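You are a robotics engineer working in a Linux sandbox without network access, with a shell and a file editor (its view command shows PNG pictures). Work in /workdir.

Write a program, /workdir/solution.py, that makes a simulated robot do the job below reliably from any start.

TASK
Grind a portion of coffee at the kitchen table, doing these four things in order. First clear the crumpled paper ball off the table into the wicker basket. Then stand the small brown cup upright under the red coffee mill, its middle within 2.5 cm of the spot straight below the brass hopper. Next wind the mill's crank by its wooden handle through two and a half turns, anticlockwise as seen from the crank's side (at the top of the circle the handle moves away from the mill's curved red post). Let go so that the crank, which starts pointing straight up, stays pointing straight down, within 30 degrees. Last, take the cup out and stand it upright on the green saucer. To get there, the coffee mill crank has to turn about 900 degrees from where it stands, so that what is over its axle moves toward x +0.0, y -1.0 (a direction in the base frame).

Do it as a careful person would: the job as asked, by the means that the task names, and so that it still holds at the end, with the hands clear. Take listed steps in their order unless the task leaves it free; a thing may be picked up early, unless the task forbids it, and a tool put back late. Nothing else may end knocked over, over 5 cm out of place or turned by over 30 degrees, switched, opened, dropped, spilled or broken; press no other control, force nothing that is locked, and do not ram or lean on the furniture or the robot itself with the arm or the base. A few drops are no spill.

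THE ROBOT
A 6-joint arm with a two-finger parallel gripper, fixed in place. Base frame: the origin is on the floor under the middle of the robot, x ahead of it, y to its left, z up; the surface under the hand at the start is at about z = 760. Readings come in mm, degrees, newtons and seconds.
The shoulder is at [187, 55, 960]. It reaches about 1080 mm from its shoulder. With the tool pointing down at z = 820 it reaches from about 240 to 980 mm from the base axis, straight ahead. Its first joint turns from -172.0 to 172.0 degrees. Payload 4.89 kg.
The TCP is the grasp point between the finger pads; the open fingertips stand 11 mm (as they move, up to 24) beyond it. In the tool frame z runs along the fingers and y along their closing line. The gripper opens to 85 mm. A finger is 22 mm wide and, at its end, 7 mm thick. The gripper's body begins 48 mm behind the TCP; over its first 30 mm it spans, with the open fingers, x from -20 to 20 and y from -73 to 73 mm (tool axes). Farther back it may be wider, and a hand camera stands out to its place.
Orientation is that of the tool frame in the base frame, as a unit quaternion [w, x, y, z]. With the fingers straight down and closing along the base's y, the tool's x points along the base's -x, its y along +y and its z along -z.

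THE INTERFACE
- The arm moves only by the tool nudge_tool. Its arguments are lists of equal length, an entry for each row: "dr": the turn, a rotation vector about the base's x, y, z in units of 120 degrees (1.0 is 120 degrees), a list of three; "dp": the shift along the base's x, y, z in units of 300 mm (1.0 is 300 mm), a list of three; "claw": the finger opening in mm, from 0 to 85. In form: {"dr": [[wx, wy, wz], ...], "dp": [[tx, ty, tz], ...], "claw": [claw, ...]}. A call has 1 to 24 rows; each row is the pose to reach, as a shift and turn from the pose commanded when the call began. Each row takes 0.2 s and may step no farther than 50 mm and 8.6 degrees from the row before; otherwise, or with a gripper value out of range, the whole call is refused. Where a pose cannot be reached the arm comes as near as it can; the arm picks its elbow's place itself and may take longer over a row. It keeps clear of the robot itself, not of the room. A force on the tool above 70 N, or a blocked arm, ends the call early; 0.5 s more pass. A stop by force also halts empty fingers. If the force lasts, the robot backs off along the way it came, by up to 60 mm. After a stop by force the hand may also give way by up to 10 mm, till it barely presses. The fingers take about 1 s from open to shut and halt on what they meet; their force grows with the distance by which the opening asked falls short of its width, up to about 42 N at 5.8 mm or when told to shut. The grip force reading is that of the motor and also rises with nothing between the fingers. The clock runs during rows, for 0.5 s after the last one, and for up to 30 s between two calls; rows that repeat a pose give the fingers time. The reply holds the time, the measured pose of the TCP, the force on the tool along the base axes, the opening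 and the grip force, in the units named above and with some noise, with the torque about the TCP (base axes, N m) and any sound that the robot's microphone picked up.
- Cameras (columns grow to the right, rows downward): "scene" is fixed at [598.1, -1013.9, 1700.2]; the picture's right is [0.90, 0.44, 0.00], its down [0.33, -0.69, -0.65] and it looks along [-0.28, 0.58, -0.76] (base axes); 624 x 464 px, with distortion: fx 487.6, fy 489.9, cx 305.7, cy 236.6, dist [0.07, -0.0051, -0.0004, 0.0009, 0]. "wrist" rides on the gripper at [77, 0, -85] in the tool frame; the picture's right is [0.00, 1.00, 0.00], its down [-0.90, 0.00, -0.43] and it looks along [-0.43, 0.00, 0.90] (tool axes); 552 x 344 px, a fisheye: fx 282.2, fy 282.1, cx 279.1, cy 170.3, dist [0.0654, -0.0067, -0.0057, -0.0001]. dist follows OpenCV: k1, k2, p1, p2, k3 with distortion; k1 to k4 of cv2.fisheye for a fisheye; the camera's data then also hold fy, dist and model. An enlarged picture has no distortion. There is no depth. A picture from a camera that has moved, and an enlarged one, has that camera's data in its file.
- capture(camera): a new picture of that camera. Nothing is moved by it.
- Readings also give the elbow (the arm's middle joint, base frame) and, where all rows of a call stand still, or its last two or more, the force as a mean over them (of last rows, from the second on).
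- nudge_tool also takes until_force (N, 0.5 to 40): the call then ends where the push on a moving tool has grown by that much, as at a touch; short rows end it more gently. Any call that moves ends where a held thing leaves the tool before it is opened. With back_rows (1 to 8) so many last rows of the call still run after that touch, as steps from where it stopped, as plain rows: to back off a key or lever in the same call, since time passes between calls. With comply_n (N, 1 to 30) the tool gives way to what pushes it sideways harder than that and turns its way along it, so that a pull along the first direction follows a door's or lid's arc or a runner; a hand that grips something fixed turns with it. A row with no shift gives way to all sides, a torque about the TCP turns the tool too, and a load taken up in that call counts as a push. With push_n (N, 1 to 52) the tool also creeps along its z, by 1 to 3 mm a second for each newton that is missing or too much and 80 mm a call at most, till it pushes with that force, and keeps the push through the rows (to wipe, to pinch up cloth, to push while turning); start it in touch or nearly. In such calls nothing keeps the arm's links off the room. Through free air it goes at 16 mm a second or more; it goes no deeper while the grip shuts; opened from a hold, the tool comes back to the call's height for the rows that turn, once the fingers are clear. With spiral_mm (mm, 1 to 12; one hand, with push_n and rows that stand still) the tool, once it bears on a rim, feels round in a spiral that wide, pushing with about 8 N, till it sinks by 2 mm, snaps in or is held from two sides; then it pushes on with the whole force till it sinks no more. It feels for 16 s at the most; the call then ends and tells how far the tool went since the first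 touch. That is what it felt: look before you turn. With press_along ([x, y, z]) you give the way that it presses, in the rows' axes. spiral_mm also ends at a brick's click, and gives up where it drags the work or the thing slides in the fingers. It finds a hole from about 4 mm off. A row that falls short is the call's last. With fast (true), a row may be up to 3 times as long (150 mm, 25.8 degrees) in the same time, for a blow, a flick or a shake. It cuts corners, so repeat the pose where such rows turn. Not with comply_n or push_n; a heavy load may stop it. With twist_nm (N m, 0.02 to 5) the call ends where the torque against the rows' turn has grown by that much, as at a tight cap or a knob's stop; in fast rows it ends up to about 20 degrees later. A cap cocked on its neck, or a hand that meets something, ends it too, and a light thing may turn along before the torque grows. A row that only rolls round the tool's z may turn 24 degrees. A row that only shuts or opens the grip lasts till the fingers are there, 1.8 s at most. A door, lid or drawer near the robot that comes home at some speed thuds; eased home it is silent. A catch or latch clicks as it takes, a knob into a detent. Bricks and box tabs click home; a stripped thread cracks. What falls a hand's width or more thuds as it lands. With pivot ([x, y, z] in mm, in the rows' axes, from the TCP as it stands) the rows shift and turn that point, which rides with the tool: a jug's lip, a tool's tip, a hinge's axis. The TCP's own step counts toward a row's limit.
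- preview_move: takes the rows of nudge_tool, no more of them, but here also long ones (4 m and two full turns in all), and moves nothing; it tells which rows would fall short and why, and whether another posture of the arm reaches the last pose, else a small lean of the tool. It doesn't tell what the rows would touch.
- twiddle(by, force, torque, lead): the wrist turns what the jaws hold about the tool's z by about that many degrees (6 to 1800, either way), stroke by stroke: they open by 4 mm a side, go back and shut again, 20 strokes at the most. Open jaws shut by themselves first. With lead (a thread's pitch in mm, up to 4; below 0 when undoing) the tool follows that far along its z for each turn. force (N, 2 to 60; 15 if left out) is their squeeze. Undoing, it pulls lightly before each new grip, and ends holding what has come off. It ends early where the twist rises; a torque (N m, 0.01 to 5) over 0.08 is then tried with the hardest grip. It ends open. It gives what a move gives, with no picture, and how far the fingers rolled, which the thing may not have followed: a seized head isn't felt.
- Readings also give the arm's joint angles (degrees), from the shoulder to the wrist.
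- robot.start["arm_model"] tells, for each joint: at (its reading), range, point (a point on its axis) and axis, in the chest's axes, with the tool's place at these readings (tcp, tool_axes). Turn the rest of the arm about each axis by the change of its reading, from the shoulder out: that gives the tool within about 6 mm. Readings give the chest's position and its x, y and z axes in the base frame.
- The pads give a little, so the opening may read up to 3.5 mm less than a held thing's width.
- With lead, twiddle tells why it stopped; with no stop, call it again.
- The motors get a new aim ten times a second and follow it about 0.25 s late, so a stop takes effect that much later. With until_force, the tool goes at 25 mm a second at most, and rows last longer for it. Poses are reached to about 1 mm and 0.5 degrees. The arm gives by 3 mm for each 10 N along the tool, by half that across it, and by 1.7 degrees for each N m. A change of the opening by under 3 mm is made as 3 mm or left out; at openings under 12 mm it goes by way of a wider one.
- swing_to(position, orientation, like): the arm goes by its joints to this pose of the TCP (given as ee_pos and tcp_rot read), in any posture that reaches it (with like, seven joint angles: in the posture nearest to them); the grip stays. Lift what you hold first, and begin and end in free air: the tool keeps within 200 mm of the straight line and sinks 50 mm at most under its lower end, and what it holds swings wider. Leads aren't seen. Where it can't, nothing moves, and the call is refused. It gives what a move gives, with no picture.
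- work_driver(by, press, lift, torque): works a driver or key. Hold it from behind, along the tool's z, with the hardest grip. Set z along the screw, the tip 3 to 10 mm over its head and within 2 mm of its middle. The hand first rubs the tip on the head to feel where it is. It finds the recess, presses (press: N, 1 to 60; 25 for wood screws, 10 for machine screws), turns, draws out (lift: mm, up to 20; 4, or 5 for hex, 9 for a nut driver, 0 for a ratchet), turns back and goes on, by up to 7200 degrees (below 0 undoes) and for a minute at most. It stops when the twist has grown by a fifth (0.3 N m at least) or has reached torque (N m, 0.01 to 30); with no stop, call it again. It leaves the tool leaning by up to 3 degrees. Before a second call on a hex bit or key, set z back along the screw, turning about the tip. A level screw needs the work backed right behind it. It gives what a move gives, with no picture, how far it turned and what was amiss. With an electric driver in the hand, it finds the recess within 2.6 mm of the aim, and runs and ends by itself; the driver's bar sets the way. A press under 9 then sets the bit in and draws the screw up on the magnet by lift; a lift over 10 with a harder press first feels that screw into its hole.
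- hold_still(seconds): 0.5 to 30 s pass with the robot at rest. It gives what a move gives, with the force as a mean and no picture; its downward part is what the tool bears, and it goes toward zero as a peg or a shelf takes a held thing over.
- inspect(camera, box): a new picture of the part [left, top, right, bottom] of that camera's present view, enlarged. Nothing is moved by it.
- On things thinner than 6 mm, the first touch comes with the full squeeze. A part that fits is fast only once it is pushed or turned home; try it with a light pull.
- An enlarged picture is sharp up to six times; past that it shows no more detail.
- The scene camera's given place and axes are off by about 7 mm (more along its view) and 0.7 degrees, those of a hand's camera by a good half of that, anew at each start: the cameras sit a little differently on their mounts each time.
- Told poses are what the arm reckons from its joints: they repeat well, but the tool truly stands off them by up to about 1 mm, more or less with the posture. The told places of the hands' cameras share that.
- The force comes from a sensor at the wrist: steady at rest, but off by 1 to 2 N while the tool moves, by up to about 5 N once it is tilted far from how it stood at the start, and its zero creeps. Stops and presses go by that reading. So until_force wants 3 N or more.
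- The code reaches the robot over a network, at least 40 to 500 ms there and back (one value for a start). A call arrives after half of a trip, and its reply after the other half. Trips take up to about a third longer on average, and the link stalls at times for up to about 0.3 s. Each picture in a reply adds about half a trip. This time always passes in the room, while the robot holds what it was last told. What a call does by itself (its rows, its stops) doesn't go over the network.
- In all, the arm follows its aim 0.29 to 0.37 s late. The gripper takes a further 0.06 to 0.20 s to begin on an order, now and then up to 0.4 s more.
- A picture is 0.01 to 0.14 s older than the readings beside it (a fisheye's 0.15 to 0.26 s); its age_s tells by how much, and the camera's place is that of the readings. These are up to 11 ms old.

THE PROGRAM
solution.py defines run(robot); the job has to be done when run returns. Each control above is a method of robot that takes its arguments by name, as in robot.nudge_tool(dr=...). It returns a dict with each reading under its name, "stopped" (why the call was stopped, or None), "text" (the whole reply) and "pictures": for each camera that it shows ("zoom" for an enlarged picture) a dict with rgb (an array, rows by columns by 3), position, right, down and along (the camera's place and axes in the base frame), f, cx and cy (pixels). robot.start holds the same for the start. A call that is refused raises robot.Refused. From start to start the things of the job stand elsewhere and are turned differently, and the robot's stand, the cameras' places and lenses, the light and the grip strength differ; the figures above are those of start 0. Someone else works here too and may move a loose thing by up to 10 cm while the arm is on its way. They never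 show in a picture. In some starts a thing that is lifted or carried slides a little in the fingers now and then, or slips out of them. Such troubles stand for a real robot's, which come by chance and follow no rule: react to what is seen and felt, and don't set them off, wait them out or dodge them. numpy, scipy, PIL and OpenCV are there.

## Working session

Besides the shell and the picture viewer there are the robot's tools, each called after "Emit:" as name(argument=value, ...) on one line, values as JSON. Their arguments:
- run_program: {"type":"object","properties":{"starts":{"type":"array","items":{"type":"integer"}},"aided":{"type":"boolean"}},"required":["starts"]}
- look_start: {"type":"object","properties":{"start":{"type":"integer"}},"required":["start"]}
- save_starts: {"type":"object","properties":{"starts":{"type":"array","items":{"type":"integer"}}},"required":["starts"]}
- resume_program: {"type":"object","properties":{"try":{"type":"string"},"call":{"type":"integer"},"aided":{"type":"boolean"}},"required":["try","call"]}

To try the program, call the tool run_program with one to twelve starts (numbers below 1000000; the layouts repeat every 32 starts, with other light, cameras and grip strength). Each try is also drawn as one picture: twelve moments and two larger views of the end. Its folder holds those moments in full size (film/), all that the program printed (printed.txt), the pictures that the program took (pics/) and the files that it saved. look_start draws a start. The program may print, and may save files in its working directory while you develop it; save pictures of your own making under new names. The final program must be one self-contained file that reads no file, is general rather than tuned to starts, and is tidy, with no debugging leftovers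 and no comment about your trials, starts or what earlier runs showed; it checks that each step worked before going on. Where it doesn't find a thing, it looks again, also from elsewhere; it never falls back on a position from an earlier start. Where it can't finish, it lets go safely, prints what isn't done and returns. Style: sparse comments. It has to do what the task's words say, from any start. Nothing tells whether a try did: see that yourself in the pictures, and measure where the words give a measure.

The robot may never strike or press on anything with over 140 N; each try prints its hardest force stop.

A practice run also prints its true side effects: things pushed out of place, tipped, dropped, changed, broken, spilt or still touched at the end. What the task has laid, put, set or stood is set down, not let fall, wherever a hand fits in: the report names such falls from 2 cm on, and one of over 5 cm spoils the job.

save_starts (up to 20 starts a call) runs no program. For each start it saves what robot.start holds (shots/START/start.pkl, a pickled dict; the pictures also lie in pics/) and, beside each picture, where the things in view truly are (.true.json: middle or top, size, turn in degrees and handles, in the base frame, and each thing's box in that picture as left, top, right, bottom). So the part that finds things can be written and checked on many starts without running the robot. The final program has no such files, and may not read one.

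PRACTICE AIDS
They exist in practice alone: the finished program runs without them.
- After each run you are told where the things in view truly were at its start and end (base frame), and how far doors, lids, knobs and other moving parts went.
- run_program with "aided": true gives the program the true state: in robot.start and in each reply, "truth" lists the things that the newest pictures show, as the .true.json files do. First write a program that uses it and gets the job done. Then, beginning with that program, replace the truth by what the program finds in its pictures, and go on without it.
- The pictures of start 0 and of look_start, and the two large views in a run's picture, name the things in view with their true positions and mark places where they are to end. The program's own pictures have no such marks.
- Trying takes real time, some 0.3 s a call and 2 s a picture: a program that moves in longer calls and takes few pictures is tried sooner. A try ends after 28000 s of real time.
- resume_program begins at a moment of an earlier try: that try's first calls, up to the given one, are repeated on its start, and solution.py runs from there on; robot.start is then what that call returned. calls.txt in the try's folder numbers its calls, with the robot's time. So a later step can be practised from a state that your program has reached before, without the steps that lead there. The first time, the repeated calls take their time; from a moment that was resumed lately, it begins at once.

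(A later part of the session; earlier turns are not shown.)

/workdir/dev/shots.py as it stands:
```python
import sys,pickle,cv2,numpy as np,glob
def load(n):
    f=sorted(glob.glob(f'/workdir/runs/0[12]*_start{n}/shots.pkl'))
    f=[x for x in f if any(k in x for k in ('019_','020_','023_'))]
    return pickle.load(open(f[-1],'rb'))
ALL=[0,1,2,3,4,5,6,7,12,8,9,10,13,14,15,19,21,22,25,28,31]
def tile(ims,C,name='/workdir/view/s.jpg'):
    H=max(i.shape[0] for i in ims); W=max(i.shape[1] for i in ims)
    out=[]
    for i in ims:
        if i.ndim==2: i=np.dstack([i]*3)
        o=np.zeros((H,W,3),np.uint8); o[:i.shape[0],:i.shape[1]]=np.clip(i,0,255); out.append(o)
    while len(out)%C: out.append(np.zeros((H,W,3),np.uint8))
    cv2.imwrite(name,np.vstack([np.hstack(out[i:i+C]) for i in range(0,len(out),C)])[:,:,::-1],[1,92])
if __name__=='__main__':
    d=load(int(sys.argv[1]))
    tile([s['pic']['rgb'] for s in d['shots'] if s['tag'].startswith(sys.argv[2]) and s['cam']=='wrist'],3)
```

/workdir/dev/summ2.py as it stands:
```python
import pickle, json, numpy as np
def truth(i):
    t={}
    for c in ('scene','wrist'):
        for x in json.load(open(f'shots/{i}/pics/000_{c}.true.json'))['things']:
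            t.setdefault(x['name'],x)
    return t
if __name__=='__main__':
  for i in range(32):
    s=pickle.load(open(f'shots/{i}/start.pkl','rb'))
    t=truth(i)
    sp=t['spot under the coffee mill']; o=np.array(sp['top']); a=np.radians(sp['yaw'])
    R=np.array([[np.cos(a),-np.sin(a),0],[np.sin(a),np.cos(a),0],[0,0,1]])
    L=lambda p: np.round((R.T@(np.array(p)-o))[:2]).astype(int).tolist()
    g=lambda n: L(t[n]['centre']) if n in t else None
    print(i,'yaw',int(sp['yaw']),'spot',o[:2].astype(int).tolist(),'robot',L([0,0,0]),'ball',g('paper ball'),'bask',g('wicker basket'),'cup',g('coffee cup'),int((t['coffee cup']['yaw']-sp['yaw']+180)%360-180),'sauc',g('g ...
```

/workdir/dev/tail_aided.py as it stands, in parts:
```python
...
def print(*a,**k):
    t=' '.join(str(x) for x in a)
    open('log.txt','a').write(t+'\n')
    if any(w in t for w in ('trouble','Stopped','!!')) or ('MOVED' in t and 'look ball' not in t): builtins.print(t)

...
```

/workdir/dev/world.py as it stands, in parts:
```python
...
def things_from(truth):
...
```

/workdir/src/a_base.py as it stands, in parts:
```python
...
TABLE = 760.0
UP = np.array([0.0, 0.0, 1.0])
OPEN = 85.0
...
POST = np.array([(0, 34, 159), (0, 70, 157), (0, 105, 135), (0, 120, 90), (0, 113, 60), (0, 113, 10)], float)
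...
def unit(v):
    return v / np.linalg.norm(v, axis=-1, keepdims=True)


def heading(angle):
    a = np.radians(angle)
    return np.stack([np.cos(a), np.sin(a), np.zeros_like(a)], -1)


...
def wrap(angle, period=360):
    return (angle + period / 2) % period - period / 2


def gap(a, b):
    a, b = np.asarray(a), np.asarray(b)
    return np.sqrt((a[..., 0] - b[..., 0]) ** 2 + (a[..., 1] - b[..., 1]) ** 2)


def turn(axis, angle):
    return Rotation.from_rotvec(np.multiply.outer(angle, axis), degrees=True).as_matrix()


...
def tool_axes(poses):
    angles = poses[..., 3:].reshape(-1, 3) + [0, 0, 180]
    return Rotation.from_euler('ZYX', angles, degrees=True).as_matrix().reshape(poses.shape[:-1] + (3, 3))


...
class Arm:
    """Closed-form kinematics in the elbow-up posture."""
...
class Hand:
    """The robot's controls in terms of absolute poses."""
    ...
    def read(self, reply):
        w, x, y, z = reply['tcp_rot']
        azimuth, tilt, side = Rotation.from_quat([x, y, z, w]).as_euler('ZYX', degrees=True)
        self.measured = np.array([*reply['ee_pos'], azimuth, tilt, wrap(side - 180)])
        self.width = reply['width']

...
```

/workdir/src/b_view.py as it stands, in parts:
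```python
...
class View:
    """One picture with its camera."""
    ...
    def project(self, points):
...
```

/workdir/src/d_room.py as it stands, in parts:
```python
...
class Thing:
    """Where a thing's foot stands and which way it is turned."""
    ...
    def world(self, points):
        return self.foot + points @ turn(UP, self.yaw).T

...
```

View /workdir/view/s.jpg

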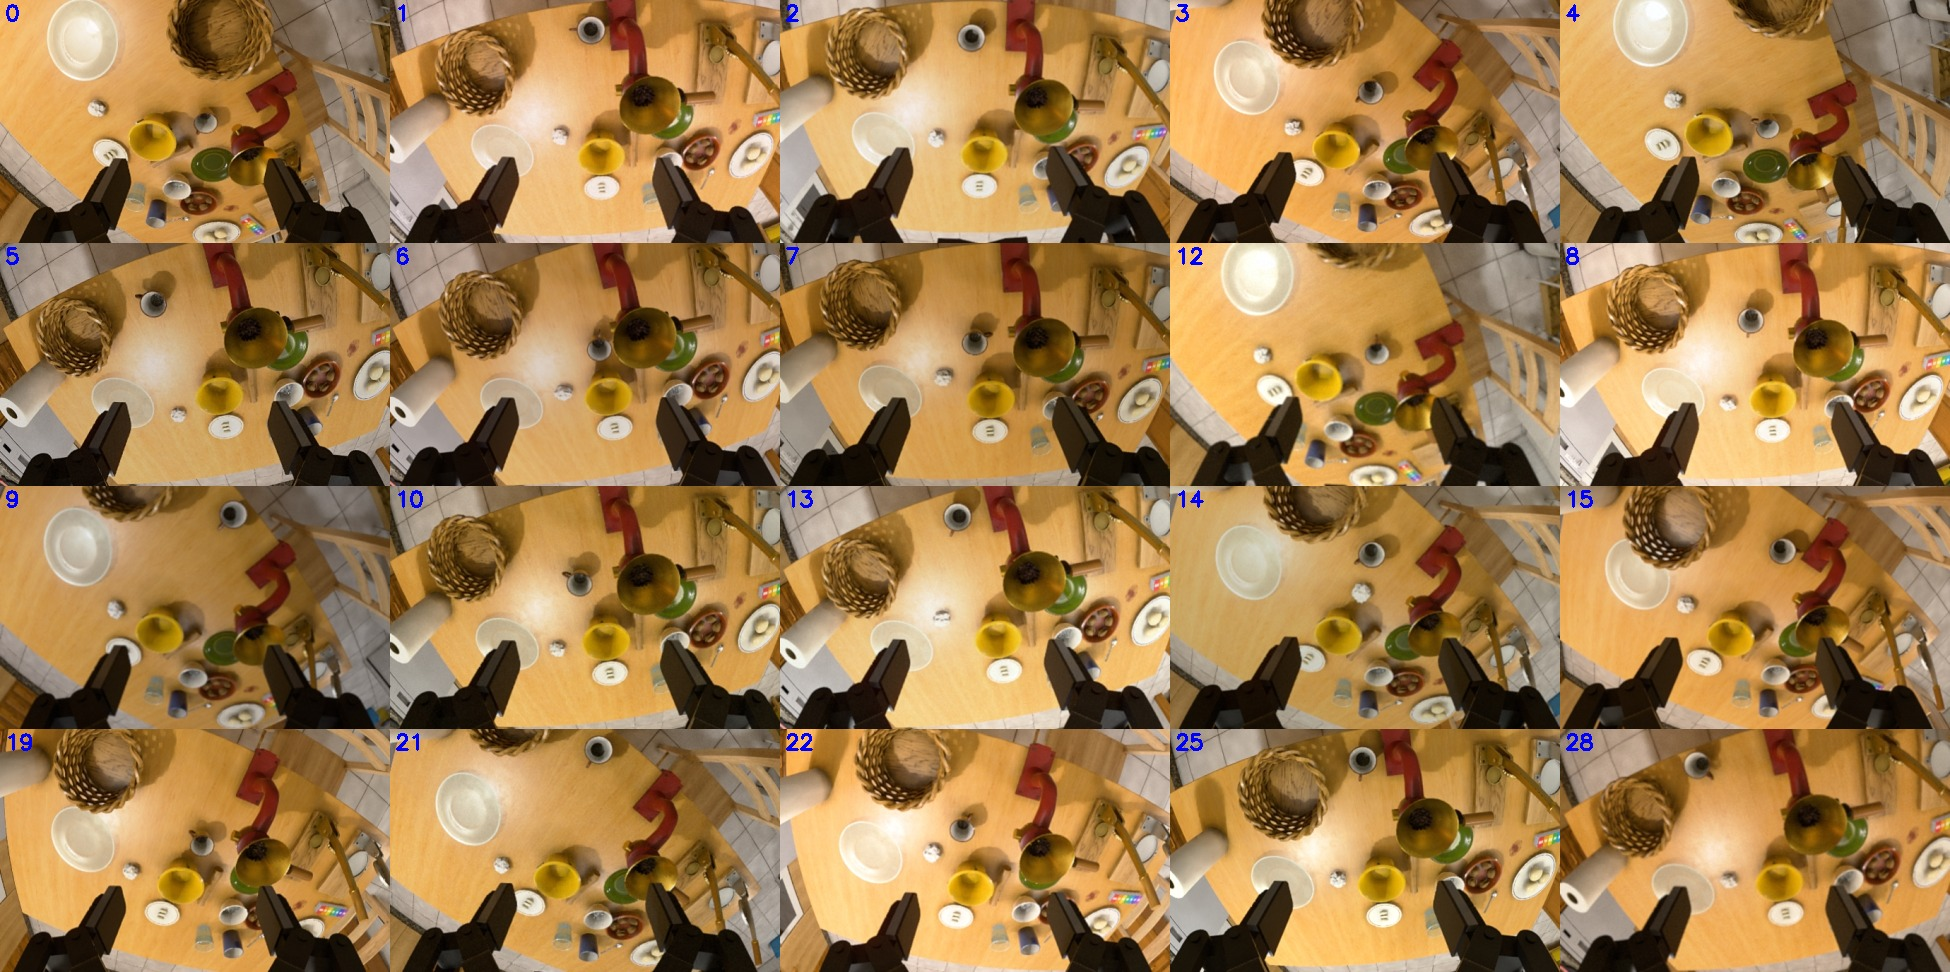

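View /workdir/view/s2.jpg

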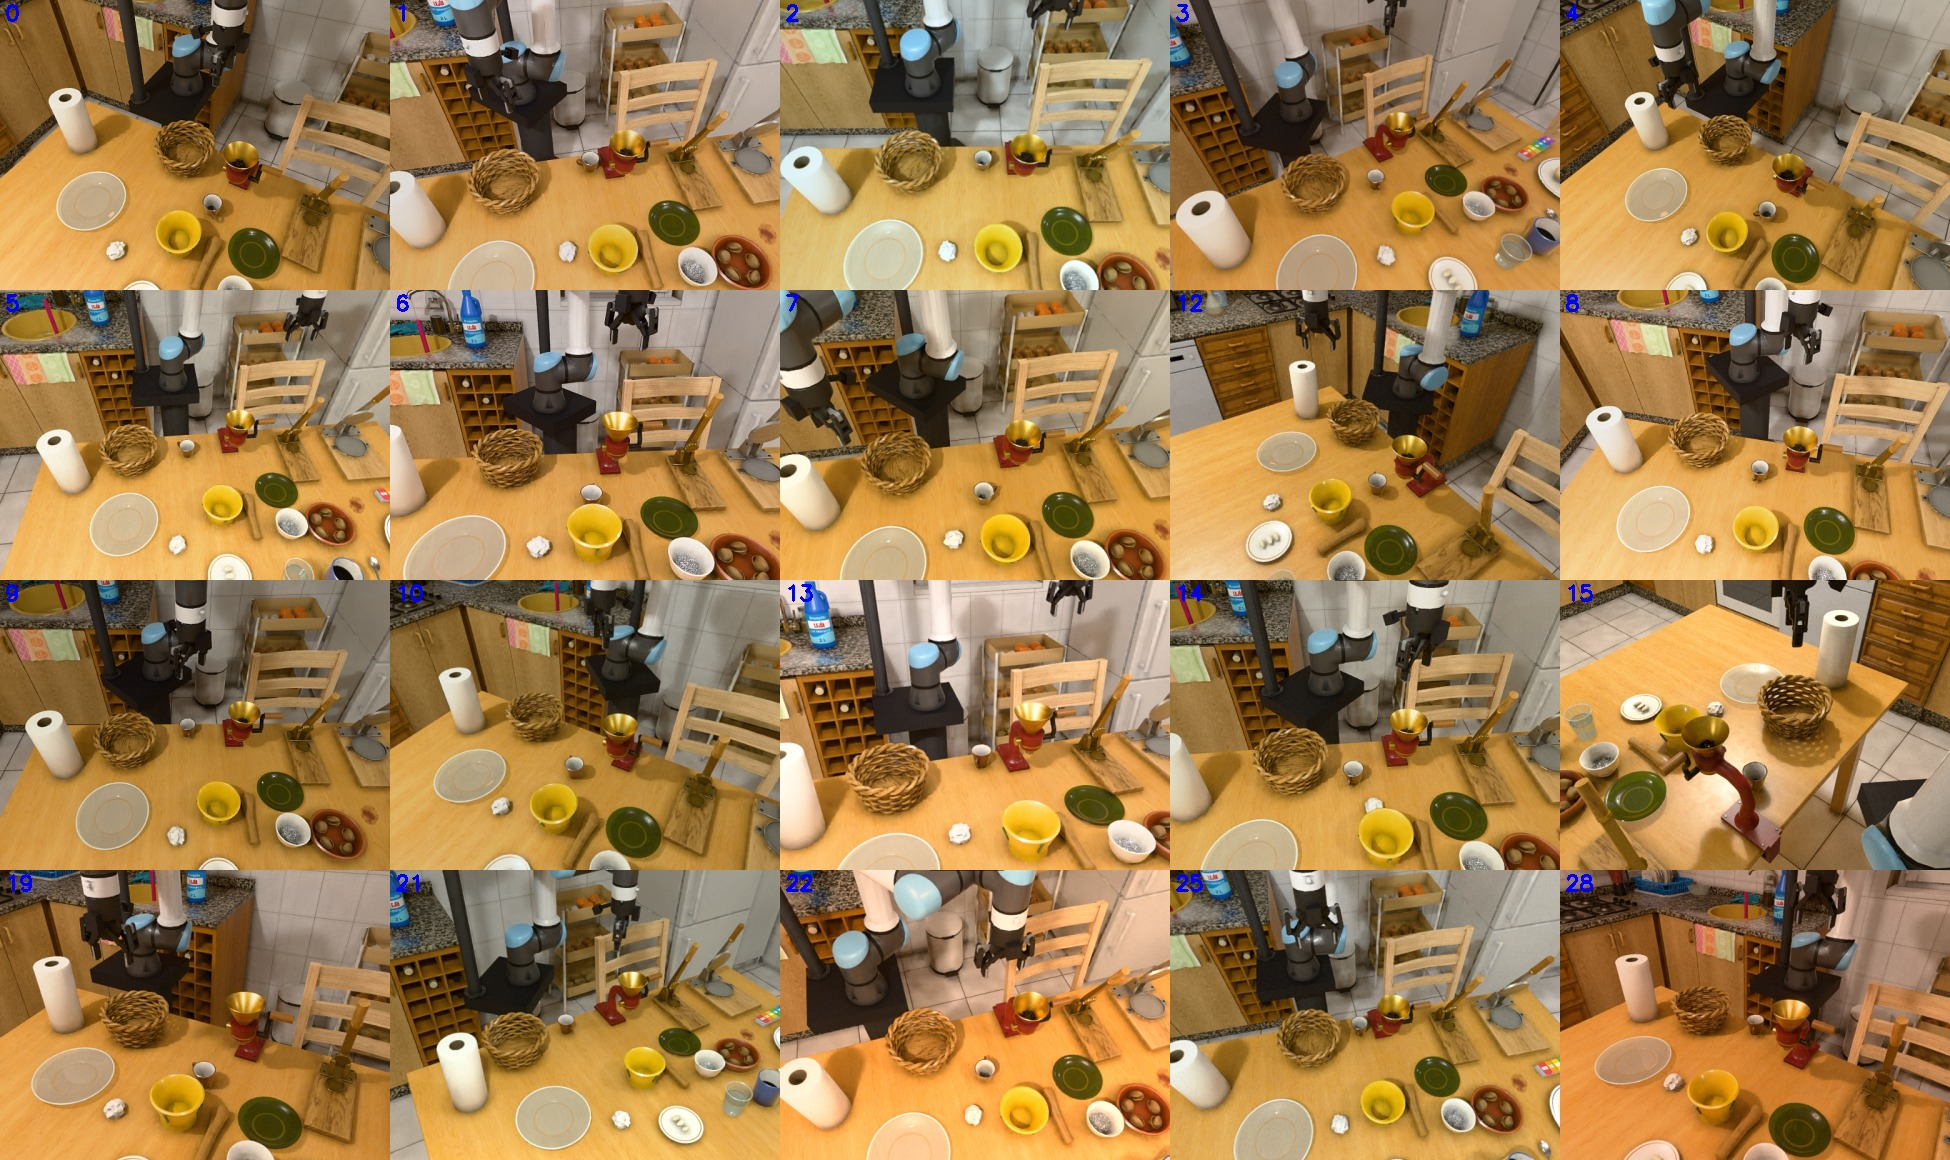

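```bash
cd /workdir && python3 -c "import cv2;print(cv2.__version__)" && cat > dev/env.py <<'E'
import sys,pickle,glob,time,json,os
sys.path.insert(0,'/workdir/dev')
for f in sorted(glob.glob('/workdir/src/*.py')):
    exec(compile(open(f).read(),f,'exec'))
exec(open('/workdir/dev/world.py').read())
from shots import load,ALL,tile
np.set_printoptions(suppress=True,linewidth=200,precision=2)
E
cat > dev/c1.py <<'E'
exec(open('/workdir/dev/env.py').read())
def feat(rgb):
    l=np.log(cv2.GaussianBlur(rgb.astype(np.float32),(0,0),0.7)+6)
    return np.dstack([l[...,0]-l[...,1],l[...,2]-l[...,1],l[...,1]])
def at(F,v,P):
    u=v.project(P); ok=(u[:,0]>2)&(u[:,0]<F.shape[1]-3)&(u[:,1]>2)&(u[:,1]<(220 if v.fisheye else F.shape[0]-3))
    u=np.rint(u[ok]).astype(int); return F[u[:,1],u[:,0]]
for cam,tag in (('wrist','survey'),('scene','start')):
  print(cam,'  table            | plate, body, hopper, saucer, ball, cup')
  for n in ALL[::2]+[28,22]:
    d=load(n); S=[s for s in d['shots'] if s['tag']==tag and s['cam']==cam]
    T=things_from([s for s in d['shots'] if s['tag']=='survey'][-1]['truth']); m=T['mill']
    ring=heading(np.arange(0,360,20.))
    pts=dict(table=m.world(np.mgrid[-330:-130:10,-140:0:10,0:1].reshape(3,-1).T*1.),plate=m.world(np.mgrid[-28:29:8,140:160:5,10:11].reshape(3,-1).T*1.),body=m.world(POST[1:5]),hop=m.world(ring*40+235*UP),sauc=T['saucer'].foot+ring*58+15*UP,ball=T['ball'].foot+ring*12+25*UP,cup=T['cup'].foot+ring*22+59*UP)
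    V=[View(s['pic']) for s in S]; Fs=[feat(v.rgb) for v in V]
    o={k:np.median(np.vstack([at(F,v,P) for F,v in zip(Fs,V)]),0) for k,P in pts.items()}
    print('%3d'%n,' '.join('%5.2f'%x for x in o['table']),'|',' | '.join(' '.join('%5.2f'%x for x in o[k]-o['table']) for k in list(o)[1:]))
E
python3 dev/c1.py
```

```text
4.12.0
wrist   table            | plate, body, hopper, saucer, ball, cup
  0  0.32 -0.67  5.15 |  0.74  0.18 -1.48 |  0.81 -0.03 -1.54 |  0.07 -1.18 -0.86 | -0.28 -0.98 -0.77 | -0.26  0.58  0.27 | -0.21  0.50 -0.39
  2  0.24 -0.50  5.27 |  0.76  0.08 -1.47 |  0.79 -0.16 -1.45 |  0.11 -1.24 -0.89 | -0.25 -0.86 -0.75 | -0.21  0.47  0.19 | -0.15  0.37 -0.27
  4  0.29 -0.60  5.09 |  0.79  0.08 -1.51 |  0.82 -0.16 -1.44 |  0.06 -1.17 -0.88 | -0.28 -0.99 -0.86 | -0.24  0.52  0.27 | -0.20  0.46 -0.35
  6  0.29 -0.55  5.07 |  0.82  0.11 -1.56 |  0.86 -0.16 -1.56 |  0.11 -1.21 -0.89 | -0.28 -0.99 -0.86 | -0.24  0.50  0.27 | -0.20  0.44 -0.27
 12  0.28 -0.61  5.14 |  0.78  0.16 -1.50 |  0.81 -0.15 -1.60 |  0.07 -1.20 -0.93 | -0.29 -0.97 -0.86 | -0.25  0.55  0.34 | -0.20  0.45 -0.45
  9  0.28 -0.59  4.93 |  0.85  0.20 -1.60 |  0.85 -0.22 -1.62 |  0.08 -1.11 -0.96 | -0.29 -0.92 -0.84 | -0.25  0.56  0.28 | -0.24  0.53 -0.18
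 13  0.23 -0.50  5.21 |  0.79  0.14 -1.45 |  0.85 -0.08 -1.53 |  0.13 -1.29 -0.80 | -0.24 -0.98 -0.78 | -0.21  0.46  0.22 | -0.17  0.39 -0.20
 15  0.33 -0.69  5.09 |  0.74  0.07 -1.44 |  0.79 -0.09 -1.48 |  0.07 -1.11 -0.84 | -0.29 -0.90 -0.77 | -0.25  0.58  0.31 | -0.17  0.44 -0.36
 21  0.28 -0.61  5.08 |  0.76  0.12 -1.47 |  0.75 -0.17 -1.54 |  0.08 -1.10 -0.92 | -0.29 -0.96 -0.84 | -0.25  0.55  0.32 | -0.22  0.50 -0.20
 25  0.27 -0.63  5.12 |  0.76  0.06 -1.54 |  0.81 -0.04 -1.54 |  0.08 -1.12 -0.84 | -0.30 -0.87 -0.81 | -0.25  0.56  0.28 | -0.22  0.48 -0.32
 31  0.32 -0.66  5.10 |  0.75  0.18 -1.43 |  0.82 -0.21 -1.48 |  0.07 -1.16 -0.81 | -0.29 -0.99 -0.81 | -0.26  0.57  0.33 | -0.20  0.47 -0.38
 28  0.33 -0.66  5.06 |  0.76  0.05 -1.49 |  0.78 -0.19 -1.44 |  0.08 -1.13 -0.82 | -0.28 -1.00 -0.81 | -0.25  0.55  0.29 | -0.24  0.51 -0.17
 22  0.28 -0.54  5.23 |  0.73  0.17 -1.37 |  0.80 -0.17 -1.47 |  0.10 -1.23 -0.81 | -0.23 -0.91 -0.77 | -0.24  0.51  0.28 | -0.18  0.41 -0.31
scene   table            | plate, body, hopper, saucer, ball, cup
  0  0.33 -0.77  5.06 |  0.10  0.20 -1.70 | -0.01 -0.85 -0.52 | -0.01 -0.47 -0.43 | -0.30 -0.65 -0.85 | -0.29  0.70  0.42 | -0.21  0.57 -0.23
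  2  0.18 -0.57  5.27 |  0.20 -0.29 -1.26 |  0.11 -1.62 -0.45 |  0.17 -0.63 -0.50 | -0.27 -0.91 -0.85 | -0.24  0.57  0.27 | -0.17  0.48 -0.23
  4  0.31 -0.76  5.07 |  0.10 -1.23 -0.82 |  0.02 -1.02 -0.44 |  0.03 -0.62 -0.46 | -0.30 -0.96 -0.83 | -0.14  0.42  0.13 | -0.16  0.43 -0.21
  6  0.31 -0.65  5.14 |  0.65 -0.41 -1.17 |  0.30 -1.32 -0.88 | -0.06 -0.11  0.01 | -0.27 -0.86 -0.85 | -0.27  0.62  0.33 | -0.21  0.57 -0.07
 12  0.31 -0.78  5.07 |  0.32 -0.09 -0.90 |  0.55  0.10 -1.33 |  0.03 -0.72 -0.44 | -0.27 -0.89 -0.82 | -0.26  0.68  0.20 | -0.25  0.63 -0.14
  9  0.31 -0.80  4.96 |  0.89  0.18 -1.53 |  0.07 -1.01 -0.43 |  0.03 -0.40 -0.25 | -0.29 -0.67 -0.83 | -0.26  0.70  0.35 | -0.19  0.65 -0.26
 13  0.29 -0.59  5.26 |  0.84  0.02 -1.43 |  0.77 -0.05 -1.39 |  0.05 -0.48 -0.50 | -0.23 -0.75 -0.94 | -0.26  0.55  0.27 | -0.22  0.51  0.09
 15  0.23 -0.37  5.29 |  0.17  0.09 -0.91 |  0.33 -0.43 -0.91 |  0.15 -1.50 -0.91 | -0.17 -0.94 -0.80 | -0.13  0.20  0.01 | -0.06  0.06 -0.90
 21  0.27 -0.73  5.13 |  0.79  0.12 -1.42 |  0.22  0.20 -0.83 | -0.01 -0.52 -0.75 | -0.23 -0.61 -0.79 | -0.22  0.60  0.23 |  0.02 -0.16 -0.42
 25  0.29 -0.74  5.11 |  0.75  0.03 -1.36 |  0.07 -1.25 -0.44 |  0.06 -1.16 -0.44 | -0.30 -0.57 -0.84 | -0.28  0.68  0.35 | -0.26  0.65 -0.12
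 31  0.34 -0.76  5.09 |  0.12 -0.36 -1.19 |  0.02 -1.03 -0.30 |  0.01 -0.71 -0.28 | -0.29 -0.71 -0.89 | -0.28  0.68  0.37 | -0.25  0.65 -0.05
 28  0.47 -0.89  4.95 |  0.51 -0.05 -1.43 |  0.49 -0.09 -1.46 | -0.03 -0.61 -0.07 | -0.28 -0.73 -0.89 | -0.29  0.75  0.39 | -0.24  0.70 -0.08
 22  0.34 -0.79  5.22 |  0.85 -0.11 -1.29 |  0.49 -0.77 -0.93 |  0.17 -0.74 -0.45 | -0.18 -0.72 -0.80 | -0.32  0.65  0.33 | -0.15  0.56 -0.22
```

```bash
cd /workdir && cat > src/b_view.py <<'E'


# ---------------------------------------------------------------- pictures

def ramp(value, low, high):
    return np.clip((value - low) / (high - low), 0, 1)


def blur(image, sigma):
    return cv2.GaussianBlur(image, (0, 0), sigma)


def pick(image, pixels):
    """Interpolated image values at pixel places of any shape; zero outside the image."""
    places = pixels.reshape(-1, 2).astype(np.float32)
    padded = np.resize(places, (len(places) // 1000 + 1, 1000, 2))
    values = cv2.remap(image, padded, None, cv2.INTER_LINEAR).reshape((-1,) + image.shape[2:])
    return values[:len(places)].reshape(pixels.shape[:-1] + image.shape[2:])


class View:
    """One picture with its camera. Its tones are redness, blueness and lightness against the table's."""

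    def __init__(self, data, cast=None):
        self.told = np.array(data['position'], float), np.array([data[k] for k in ('right', 'down', 'along')]).T
        self.position, self.axes = self.told
        self.focal = np.array([data['f'], data.get('fy', data['f'])])
        self.centre = np.array([data['cx'], data['cy']])
        self.fisheye = data.get('model') == 'fisheye'
        self.dist = np.array(data.get('dist', np.zeros(5)), float)

        r, g, b = cv2.split(np.log(blur(np.asarray(data['rgb'], np.float32), 0.6) + 6))
        tones = np.dstack([r - g, b - g, g])
        wood = (np.abs(r - g - 0.35) < 0.3) & (np.abs(b - g + 0.7) < 0.45) & (g > np.median(g))
        self.table = np.median(tones[wood] if wood.any() else tones.reshape(-1, 3), 0)
        if cast is not None:
            self.table[:2] = cast
        self.tones = tones - self.table
        self.clear = np.pad(np.ones_like(g)[2:-2, 2:-2], 2)

    def mask_hand(self, pose, opening, holding):
        outlines = [[(x, side * y, z) for x in (-14, 15) for y, z in corners] for side in (-1, 1) for corners in
                    ([(opening / 2 + y, z) for y in (-3, 12) for z in (26 - opening / 7, -28)],
                     [(opening / 2 - 3, -18), (opening / 2 + 30, -18), (82, -60), (5, -60), (opening / 2 - 25, -25)])]
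        if holding:
            outlines.append([(x, y, z) for x in (-20, 38) for y in (-30, 30) for z in (-25, 28)])
        for outline in outlines:
            pixels = self.project(pose[:3] + np.array(outline) @ tool_axes(pose).T)
            cv2.fillConvexPoly(self.clear, cv2.convexHull(pixels.astype(np.int32)), 0)

    def remount(self, error):
        """Correct the told camera pose by a shift and a small turn in the camera's own axes."""
        position, axes = self.told
        self.position, self.axes = position + axes @ error[:3], axes @ turn(error[3:], 1.0)

    def project(self, points):
        x, y, z = np.moveaxis((points - self.position) @ self.axes, -1, 0)
        if self.fisheye:
            r = np.sqrt(x * x + y * y) + 1e-9
            t = np.arctan2(r, z)
            scale = t * np.polyval([*self.dist[3::-1], 1], np.minimum(t, 1.4) ** 2) / r
            u, v = x * scale, y * scale
        else:
            k1, k2, p1, p2, k3 = self.dist
            x, y = x / np.maximum(z, 1), y / np.maximum(z, 1)
            r2 = np.minimum(x * x + y * y, 2)
            scale = np.polyval([k3, k2, k1, 1], r2)
            u = x * scale + 2 * p1 * x * y + p2 * (r2 + 2 * x * x)
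            v = y * scale + 2 * p2 * x * y + p1 * (r2 + 2 * y * y)
        return np.stack([u * self.focal[0] + self.centre[0], v * self.focal[1] + self.centre[1]], -1)

    def rays(self, pixels):
        matrix = np.array([[self.focal[0], 0, self.centre[0]], [0, self.focal[1], self.centre[1]], [0, 0, 1]])
        undistort = cv2.fisheye.undistortPoints if self.fisheye else cv2.undistortPoints
        flat = undistort(pixels.reshape(-1, 1, 2).astype(float), matrix, self.dist).reshape(pixels.shape)
        return unit(flat @ self.axes[:, :2].T + self.axes[:, 2])
E
cat >> dev/env.py <<'E'
def mkview(s,cast=None,mount=None):
    v=View(s['pic'],cast); v.rgb=s['pic']['rgb']; v.shot=s
    if s['cam']=='wrist':
        held=s['tag'].startswith('still'); v.mask_hand(s['pose'],36 if held else 85,held)
        if mount is not None: v.remount(mount)
    return v
def show(v):
    t=v.tones
    return np.dstack([128+t[...,0]*150,128+t[...,2]*70,128+t[...,1]*100])*(0.5+0.5*v.clear[...,None])
E
cat > dev/c2.py <<'E'
exec(open('/workdir/dev/env.py').read())
d=load(12); ims=[]
for s in [d['shots'][i] for i in (3,5,11)]:
    v=mkview(s); print(v.table)
    ims+=[v.rgb*(0.5+0.5*v.clear[...,None])+60*(1-v.clear[...,None]),128+v.tones[...,0]*200,128+v.tones[...,1]*120]
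tile(ims,3)
E
python3 dev/c2.py
```

```text
[ 0.28 -0.65  5.15]
[ 0.27 -0.6   5.19]
[ 0.29 -0.69  4.95]
```

View /workdir/view/s.jpg

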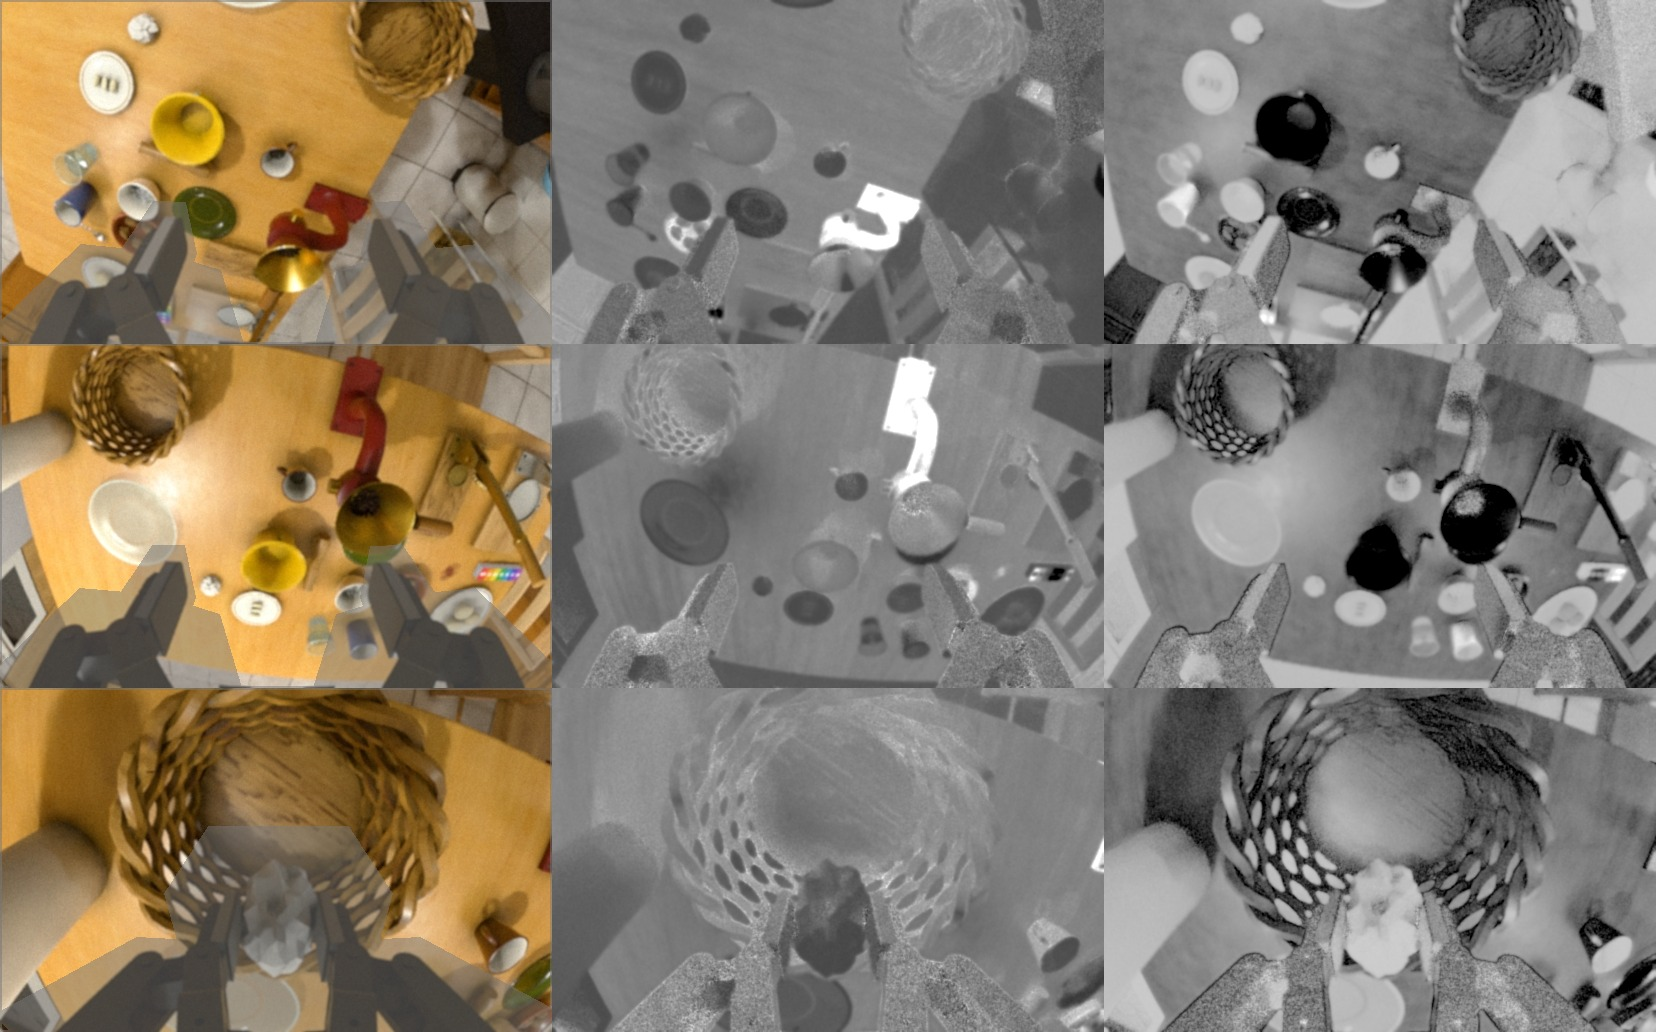

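```bash
cd /workdir && python3 - <<'E'
s=open('src/b_view.py').read()
s=s.replace("""        outlines = [[(x, side * y, z) for x in (-14, 15) for y, z in corners] for side in (-1, 1) for corners in
                    ([(opening / 2 + y, z) for y in (-3, 12) for z in (26 - opening / 7, -28)],
                     [(opening / 2 - 3, -18), (opening / 2 + 30, -18), (82, -60), (5, -60), (opening / 2 - 25, -25)])]
        if holding:
            outlines.append([(x, y, z) for x in (-20, 38) for y in (-30, 30) for z in (-25, 28)])
        for outline in outlines:
            pixels = self.project(pose[:3] + np.array(outline) @ tool_axes(pose).T)
            cv2.fillConvexPoly(self.clear, cv2.convexHull(pixels.astype(np.int32)), 0)
""","""        half, tip = opening / 2, np.interp(opening, [30, 60, OPEN], [26, 22, 14])
        finger = [(half + y, z) for y in (-2, 11) for z in (tip, tip - 45)]
        link = [(half, tip - 38), (half + 27, tip - 38), (80, -62), (18, -62), (half - 14, tip - 44)]
        parts = [[(x, side * y, z) for x in (-13, 13) for y, z in part] for side in (-1, 1) for part in (finger, link)]
        if holding:
            parts.append([(x, y, z) for x in (-20, 34) for y in (-22, 22) for z in (-22, 22)])
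        for part in parts:
            self.mask(pose[:3] + np.array(part) @ tool_axes(pose).T)

    def mask(self, points):
        cv2.fillConvexPoly(self.clear, cv2.convexHull(self.project(points).astype(np.int32)), 0)
""")
s=s.replace("""        self.clear = np.pad(np.ones_like(g)[2:-2, 2:-2], 2)
""","""        self.clear = np.pad(np.ones_like(g)[2:-2, 2:-2], 2)

        red, blue, light = cv2.split(self.tones)
        grain = blur(np.abs(light - blur(light, 3)), 2)
        self.looks = {'red': ramp(red, 0.3, 0.6),
                      'brass': ramp(-blue, 0.2, 0.6) * ramp(red, -0.2, -0.1) * ramp(red, 0.5, 0.3),
                      'green': ramp(-red, 0.06, 0.18) * ramp(-light, 0.2, 0.5) * ramp(-blue, -0.3, 0.1),
                      'grey': ramp(blue, 0.1, 0.4) * ramp(red, 0.3, 0.1),
                      'white': ramp(blue, 0.1, 0.45) * ramp(light, -0.6, -0.1),
                      'dark': ramp(-light, 0.2, 1.0),
                      'brown': ramp(red, 0.03, 0.3) * ramp(-light, 0.1, 0.6),
                      'woven': ramp(grain, 0.03, 0.1) * ramp(red, -0.12, 0) * ramp(red, 0.5, 0.3)}
""")
open('src/b_view.py','w').write(s)
E
cat > src/c_find.py <<'E'


# ---------------------------------------------------------------- finding things

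def ring(radius, height, count=32):
    return radius * heading(np.arange(count) * 360 / count) + height * UP


def patch(inner, outer, x=0.0, y=0.0):
    """Places that fill a flat ring."""
    places = np.mgrid[-outer:outer + 1, -outer:outer + 1].reshape(2, -1).T
    size = np.hypot(*places.T)
    return places[(size >= inner) & (size <= outer)] + [x, y]


def strip(x0, x1, y0, y1):
    return np.mgrid[x0:x1 + 1, y0:y1 + 1].reshape(2, -1).T


# Each layer of a template is a look, a height, the places that it covers and a weight.
TEMPLATES = {
    'mill': [('red', 8, strip(-30, 30, 55, 185), 0.45), ('red', 8, strip(45, 65, 50, 190), -0.15),
             ('red', 8, strip(-65, -45, 50, 190), -0.15), ('red', 150, patch(0, 28), 0.2),
             ('red', 150, strip(-10, 10, 40, 85), 0.15), ('red', 80, patch(0, 10, 0, 116), 0.15),
             ('brass', 240, patch(15, 46), 0.3), ('red', 240, patch(0, 46), -0.3), ('red', 8, strip(-35, 35, 205, 225), -0.1)],
}


def match(views, template, centre, span, step, yaws=(0.0,)):
    """The best score of a template within span of centre, with its foot and yaw."""
    margin = int(max(np.hypot(*layer[2].T).max() for layer in template) / step) + 2
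    reach = margin + int(span / step)
    grid = centre + step * np.moveaxis(np.mgrid[-reach:reach + 1, -reach:reach + 1, 0:1][..., 0], 0, -1)
    scores = np.zeros((len(yaws), *grid.shape[:2]), np.float32)
    for height in {layer[1] for layer in template}:
        pixels = [view.project(grid + height * UP) for view in views]
        seen = [pick(view.clear, at) for view, at in zip(views, pixels)]
        for look, _, places, weight in (layer for layer in template if layer[1] == height):
            image = sum(pick(view.looks[look], at) * clear for view, at, clear in zip(views, pixels, seen))
            image /= np.maximum(sum(seen), max(1, len(views) / 4))
            for score, yaw in zip(scores, yaws):
                cells = np.rint(places @ turn(UP, yaw)[:2, :2].T / step).astype(int) + margin
                kernel = np.zeros((2 * margin + 1,) * 2, np.float32)
                np.add.at(kernel, tuple(cells.T), weight / len(places))
                score += cv2.filter2D(image, -1, kernel)
    scores, grid = scores[:, margin:-margin, margin:-margin], grid[margin:-margin, margin:-margin]
    k, i, j = np.unravel_index(np.argmax(scores), scores.shape)
    match.last = scores, grid
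    return scores[k, i, j], Thing(grid[i, j], yaws[k])
E
cat > dev/c3.py <<'E'
exec(open('/workdir/dev/env.py').read())
from summ2 import truth
R=[]
for n in range(112):
    st=pickle.load(open(f'shots/{n}/start.pkl','rb')); T=things_from(truth(n)); m=T['mill']
    V=[View(st['pictures']['scene'])]
    t=time.time(); sc,f=match(V,TEMPLATES['mill'],np.array([100,0,TABLE]),1000,12,np.arange(0,360,15.))
    S,G=match.last; second=S.max(0)[gap(G,m.foot)>150].max()
    R.append((n,sc,second,gap(f.foot,m.foot),wrap(f.yaw-m.yaw),time.time()-t,*m.foot[:2]))
R=np.array(R); print(R[np.argsort(R[:,1]-R[:,2])[:8]]); print(R[np.argsort(-R[:,3])[:8]]); print(R[np.argsort(-np.abs(R[:,4]))[:5]]); print(R.mean(0),R.min(0),R.max(0))
E
python3 dev/c3.py
```

```text
Traceback (most recent call last):
  File "/workdir/dev/c3.py", line 5, in <module>
    st=pickle.load(open(f'shots/{n}/start.pkl','rb')); T=things_from(truth(n)); m=T['mill']
                                                                                  ~^^^^^^^^
KeyError: 'mill'
```

```bash
cd /workdir && sed -i "s/T=things_from(truth(n)); m=T\['mill'\]/T=things_from(truth(n))\n    if 'mill' not in T: print(n,'no mill in truth',list(truth(n))[:8]); T=things_from(truth(n%32))\n    m=T['mill']/" dev/c3.py && python3 dev/c3.py
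```

```text
63 no mill in truth ['paper ball', 'wicker basket', 'coffee cup', 'coffee mill crank', 'glass saucer', 'nutcracker lever']
[[ 109.      0.59    0.51   18.36    0.      4.05  595.    220.  ]
 [  44.      0.66    0.59    8.49  -15.      3.99  718.     18.  ]
 [  99.      0.63    0.53   18.87    0.      4.08  576.   -194.  ]
 [  34.      0.68    0.54   23.09    0.      3.28  545.    370.  ]
 [  75.      0.74    0.6     8.54    0.      2.52  595.    220.  ]
 [  56.      0.63    0.49   15.52  -15.      2.4   595.    220.  ]
 [   0.      0.59    0.44   14.04    0.      4.28  470.   -445.  ]
 [  89.      0.72    0.56   12.53    0.      2.55  545.    270.  ]]
[[  68.      0.74    0.55   42.2     0.      2.29  570.   -445.  ]
 [  82.      0.95    0.52   41.73    0.      2.52  370.   -545.  ]
 [   6.      0.78    0.46   40.26    0.      3.83  265.    506.  ]
 [  55.      0.74    0.48   39.      0.      2.35  265.    576.  ]
 [ 110.      0.8     0.45   35.      0.      4.11  576.   -195.  ]
 [  21.      1.01    0.54   32.8     0.      4.05  576.   -194.  ]
 [  60.      0.78    0.48   31.76    0.      2.34  595.    220.  ]
 [  37.      0.83    0.45   31.76    0.      4.06  595.    220.  ]]
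[[   2.      0.62    0.31   13.15   15.      3.82  545.    370.  ]
 [   4.      0.63    0.43   10.05  -15.      4.29  570.   -445.  ]
 [  56.      0.63    0.49   15.52  -15.      2.4   595.    220.  ]
 [  44.      0.66    0.59    8.49  -15.      3.99  718.     18.  ]
 [  96.      0.63    0.33    2.24   15.      3.9   470.   -445.  ]]
[ 55.5    0.81   0.5   16.51   0.13   3.28 486.41 181.16] [   0.      0.5     0.3     2.24  -15.      2.28  194.   -545.  ] [111.     1.09   0.81  42.2   15.     4.56 718.   612.  ]
```

```bash
cd /workdir && python3 - <<'E'
s=open('src/c_find.py').read()
a=s.index("    'mill': ["); b=s.index("}\n\n\ndef match")
s=s[:a]+"""    'mill': [('red', 8, strip(-30, 30, 55, 185), 0.45), ('red', 8, both(strip(48, 70, 50, 190)), -0.3),
             ('red', 150, np.vstack([patch(0, 28), strip(-10, 10, 30, 90)]), 0.35),
             ('red', 150, both(strip(48, 75, -40, 10)), -0.3), ('red', 80, patch(0, 10) + [0, 116], 0.15),
             ('brass', 240, patch(15, 46), 0.3), ('red', 240, patch(0, 46), -0.3)],
"""+s[b:]
s=s.replace("def patch(inner, outer, x=0.0, y=0.0):","def patch(inner, outer):").replace("(size <= outer)] + [x, y]","(size <= outer)]")
s=s.replace("# Each layer","""def both(places):
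    return np.vstack([places, places * [-1, 1]])


# Each layer""")
open('src/c_find.py','w').write(s)
s=open('dev/c3.py').read()
s=s.replace("V=[View(st['pictures']['scene'])]","V=[View(st['pictures']['scene'])]\n    if sys.argv[1]=='2':\n        w=View(st['pictures']['wrist'],V[0].table[:2]*[1,.85]); w.mask_hand(Hand(type('R',(),dict(start=st)),Arm(st)).pose,85,False); V.append(w)").replace("1000,12,","900,14,")
open('dev/c3.py','w').write(s)
E
(OMP_NUM_THREADS=1 python3 dev/c3.py 1 > /tmp/o1 &  OMP_NUM_THREADS=1 python3 dev/c3.py 2 > /tmp/o2; wait); cat /tmp/o1 /tmp/o2
```

```text
63 no mill in truth ['paper ball', 'wicker basket', 'coffee cup', 'coffee mill crank', 'glass saucer', 'nutcracker lever']
[[  44.      0.6     0.58  137.24 -165.      2.43  718.     18.  ]
 [  12.      0.77    0.69   34.18  -15.      2.48  718.     18.  ]
 [  49.      0.66    0.56   15.52    0.      2.58  645.    220.  ]
 [  75.      0.68    0.58   18.68    0.      2.49  595.    220.  ]
 [  56.      0.6     0.5     6.4     0.      2.19  595.    220.  ]
 [  34.      0.69    0.57   45.71   15.      2.14  545.    370.  ]
 [  17.      0.63    0.51    4.12    0.      2.24  645.    220.  ]
 [ 109.      0.64    0.52   13.45    0.      2.35  595.    220.  ]]
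[[  44.      0.6     0.58  137.24 -165.      2.43  718.     18.  ]
 [ 102.      0.72    0.46   73.03  -15.      2.55  265.    506.  ]
 [  78.      0.72    0.4    52.15  -15.      2.73  576.   -194.  ]
 [ 107.      0.73    0.58   48.92   15.      2.63  595.    220.  ]
 [  82.      1.      0.55   46.62    0.      2.53  370.   -545.  ]
 [  34.      0.69    0.57   45.71   15.      2.14  545.    370.  ]
 [  89.      0.73    0.58   44.55  -15.      2.42  545.    270.  ]
 [  68.      0.73    0.61   42.2     0.      2.53  570.   -445.  ]]
[[  44.      0.6     0.58  137.24 -165.      2.43  718.     18.  ]
 [   2.      0.61    0.31   13.6    15.      2.75  545.    370.  ]
 [  12.      0.77    0.69   34.18  -15.      2.48  718.     18.  ]
 [   4.      0.56    0.41    6.71  -15.      2.52  570.   -445.  ]
 [  13.      0.74    0.47   18.68   15.      2.41  595.    220.  ]]
[ 55.5    0.77   0.5   20.35  -0.54   2.45 486.41 181.16] [   0.      0.52    0.3     1.   -165.      2.01  194.   -545.  ] [111.     1.04   0.77 137.24  15.     2.75 718.   612.  ]
63 no mill in truth ['paper ball', 'wicker basket', 'coffee cup', 'coffee mill crank', 'glass saucer', 'nutcracker lever']
[[  89.      0.63    0.58   24.76    0.      2.54  545.    270.  ]
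 [   5.      0.65    0.59   23.35    0.      2.55  595.    220.  ]
 [ 107.      0.71    0.58    9.85    0.      2.62  595.    220.  ]
 [  44.      0.77    0.63   12.65    0.      2.61  718.     18.  ]
 [  34.      0.72    0.57    6.71    0.      2.56  545.    370.  ]
 [  68.      0.69    0.54   12.53    0.      2.4   570.   -445.  ]
 [  27.      0.69    0.54   20.12   15.      2.44  595.    220.  ]
 [  69.      0.77    0.6    13.45    0.      2.3   595.    220.  ]]
[[  76.      0.76    0.53   35.38   15.      2.56  718.     18.  ]
 [  32.      0.8     0.62   34.13  -15.      2.19  470.   -445.  ]
 [  19.      0.76    0.48   32.39   15.      2.28  445.    570.  ]
 [  11.      0.81    0.48   32.39   15.      2.09  595.    220.  ]
 [  93.      0.75    0.46   29.68    0.      2.43  265.    576.  ]
 [  82.      0.84    0.43   27.29    0.      2.33  370.   -545.  ]
 [  89.      0.63    0.58   24.76    0.      2.54  545.    270.  ]
 [  57.      0.75    0.47   24.76    0.      2.33  545.    270.  ]]
[[  13.      0.66    0.49   18.68   15.      2.37  595.    220.  ]
 [  11.      0.81    0.48   32.39   15.      2.09  595.    220.  ]
 [  27.      0.69    0.54   20.12   15.      2.44  595.    220.  ]
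 [  19.      0.76    0.48   32.39   15.      2.28  445.    570.  ]
 [  46.      0.71    0.41    1.     15.      2.53  576.   -195.  ]]
[ 55.5    0.79   0.5   12.71   0.94   2.43 486.41 181.16] [   0.      0.6     0.36    1.    -15.      1.81  194.   -545.  ] [111.     1.04   0.69  35.38  15.     2.7  718.   612.  ]
```

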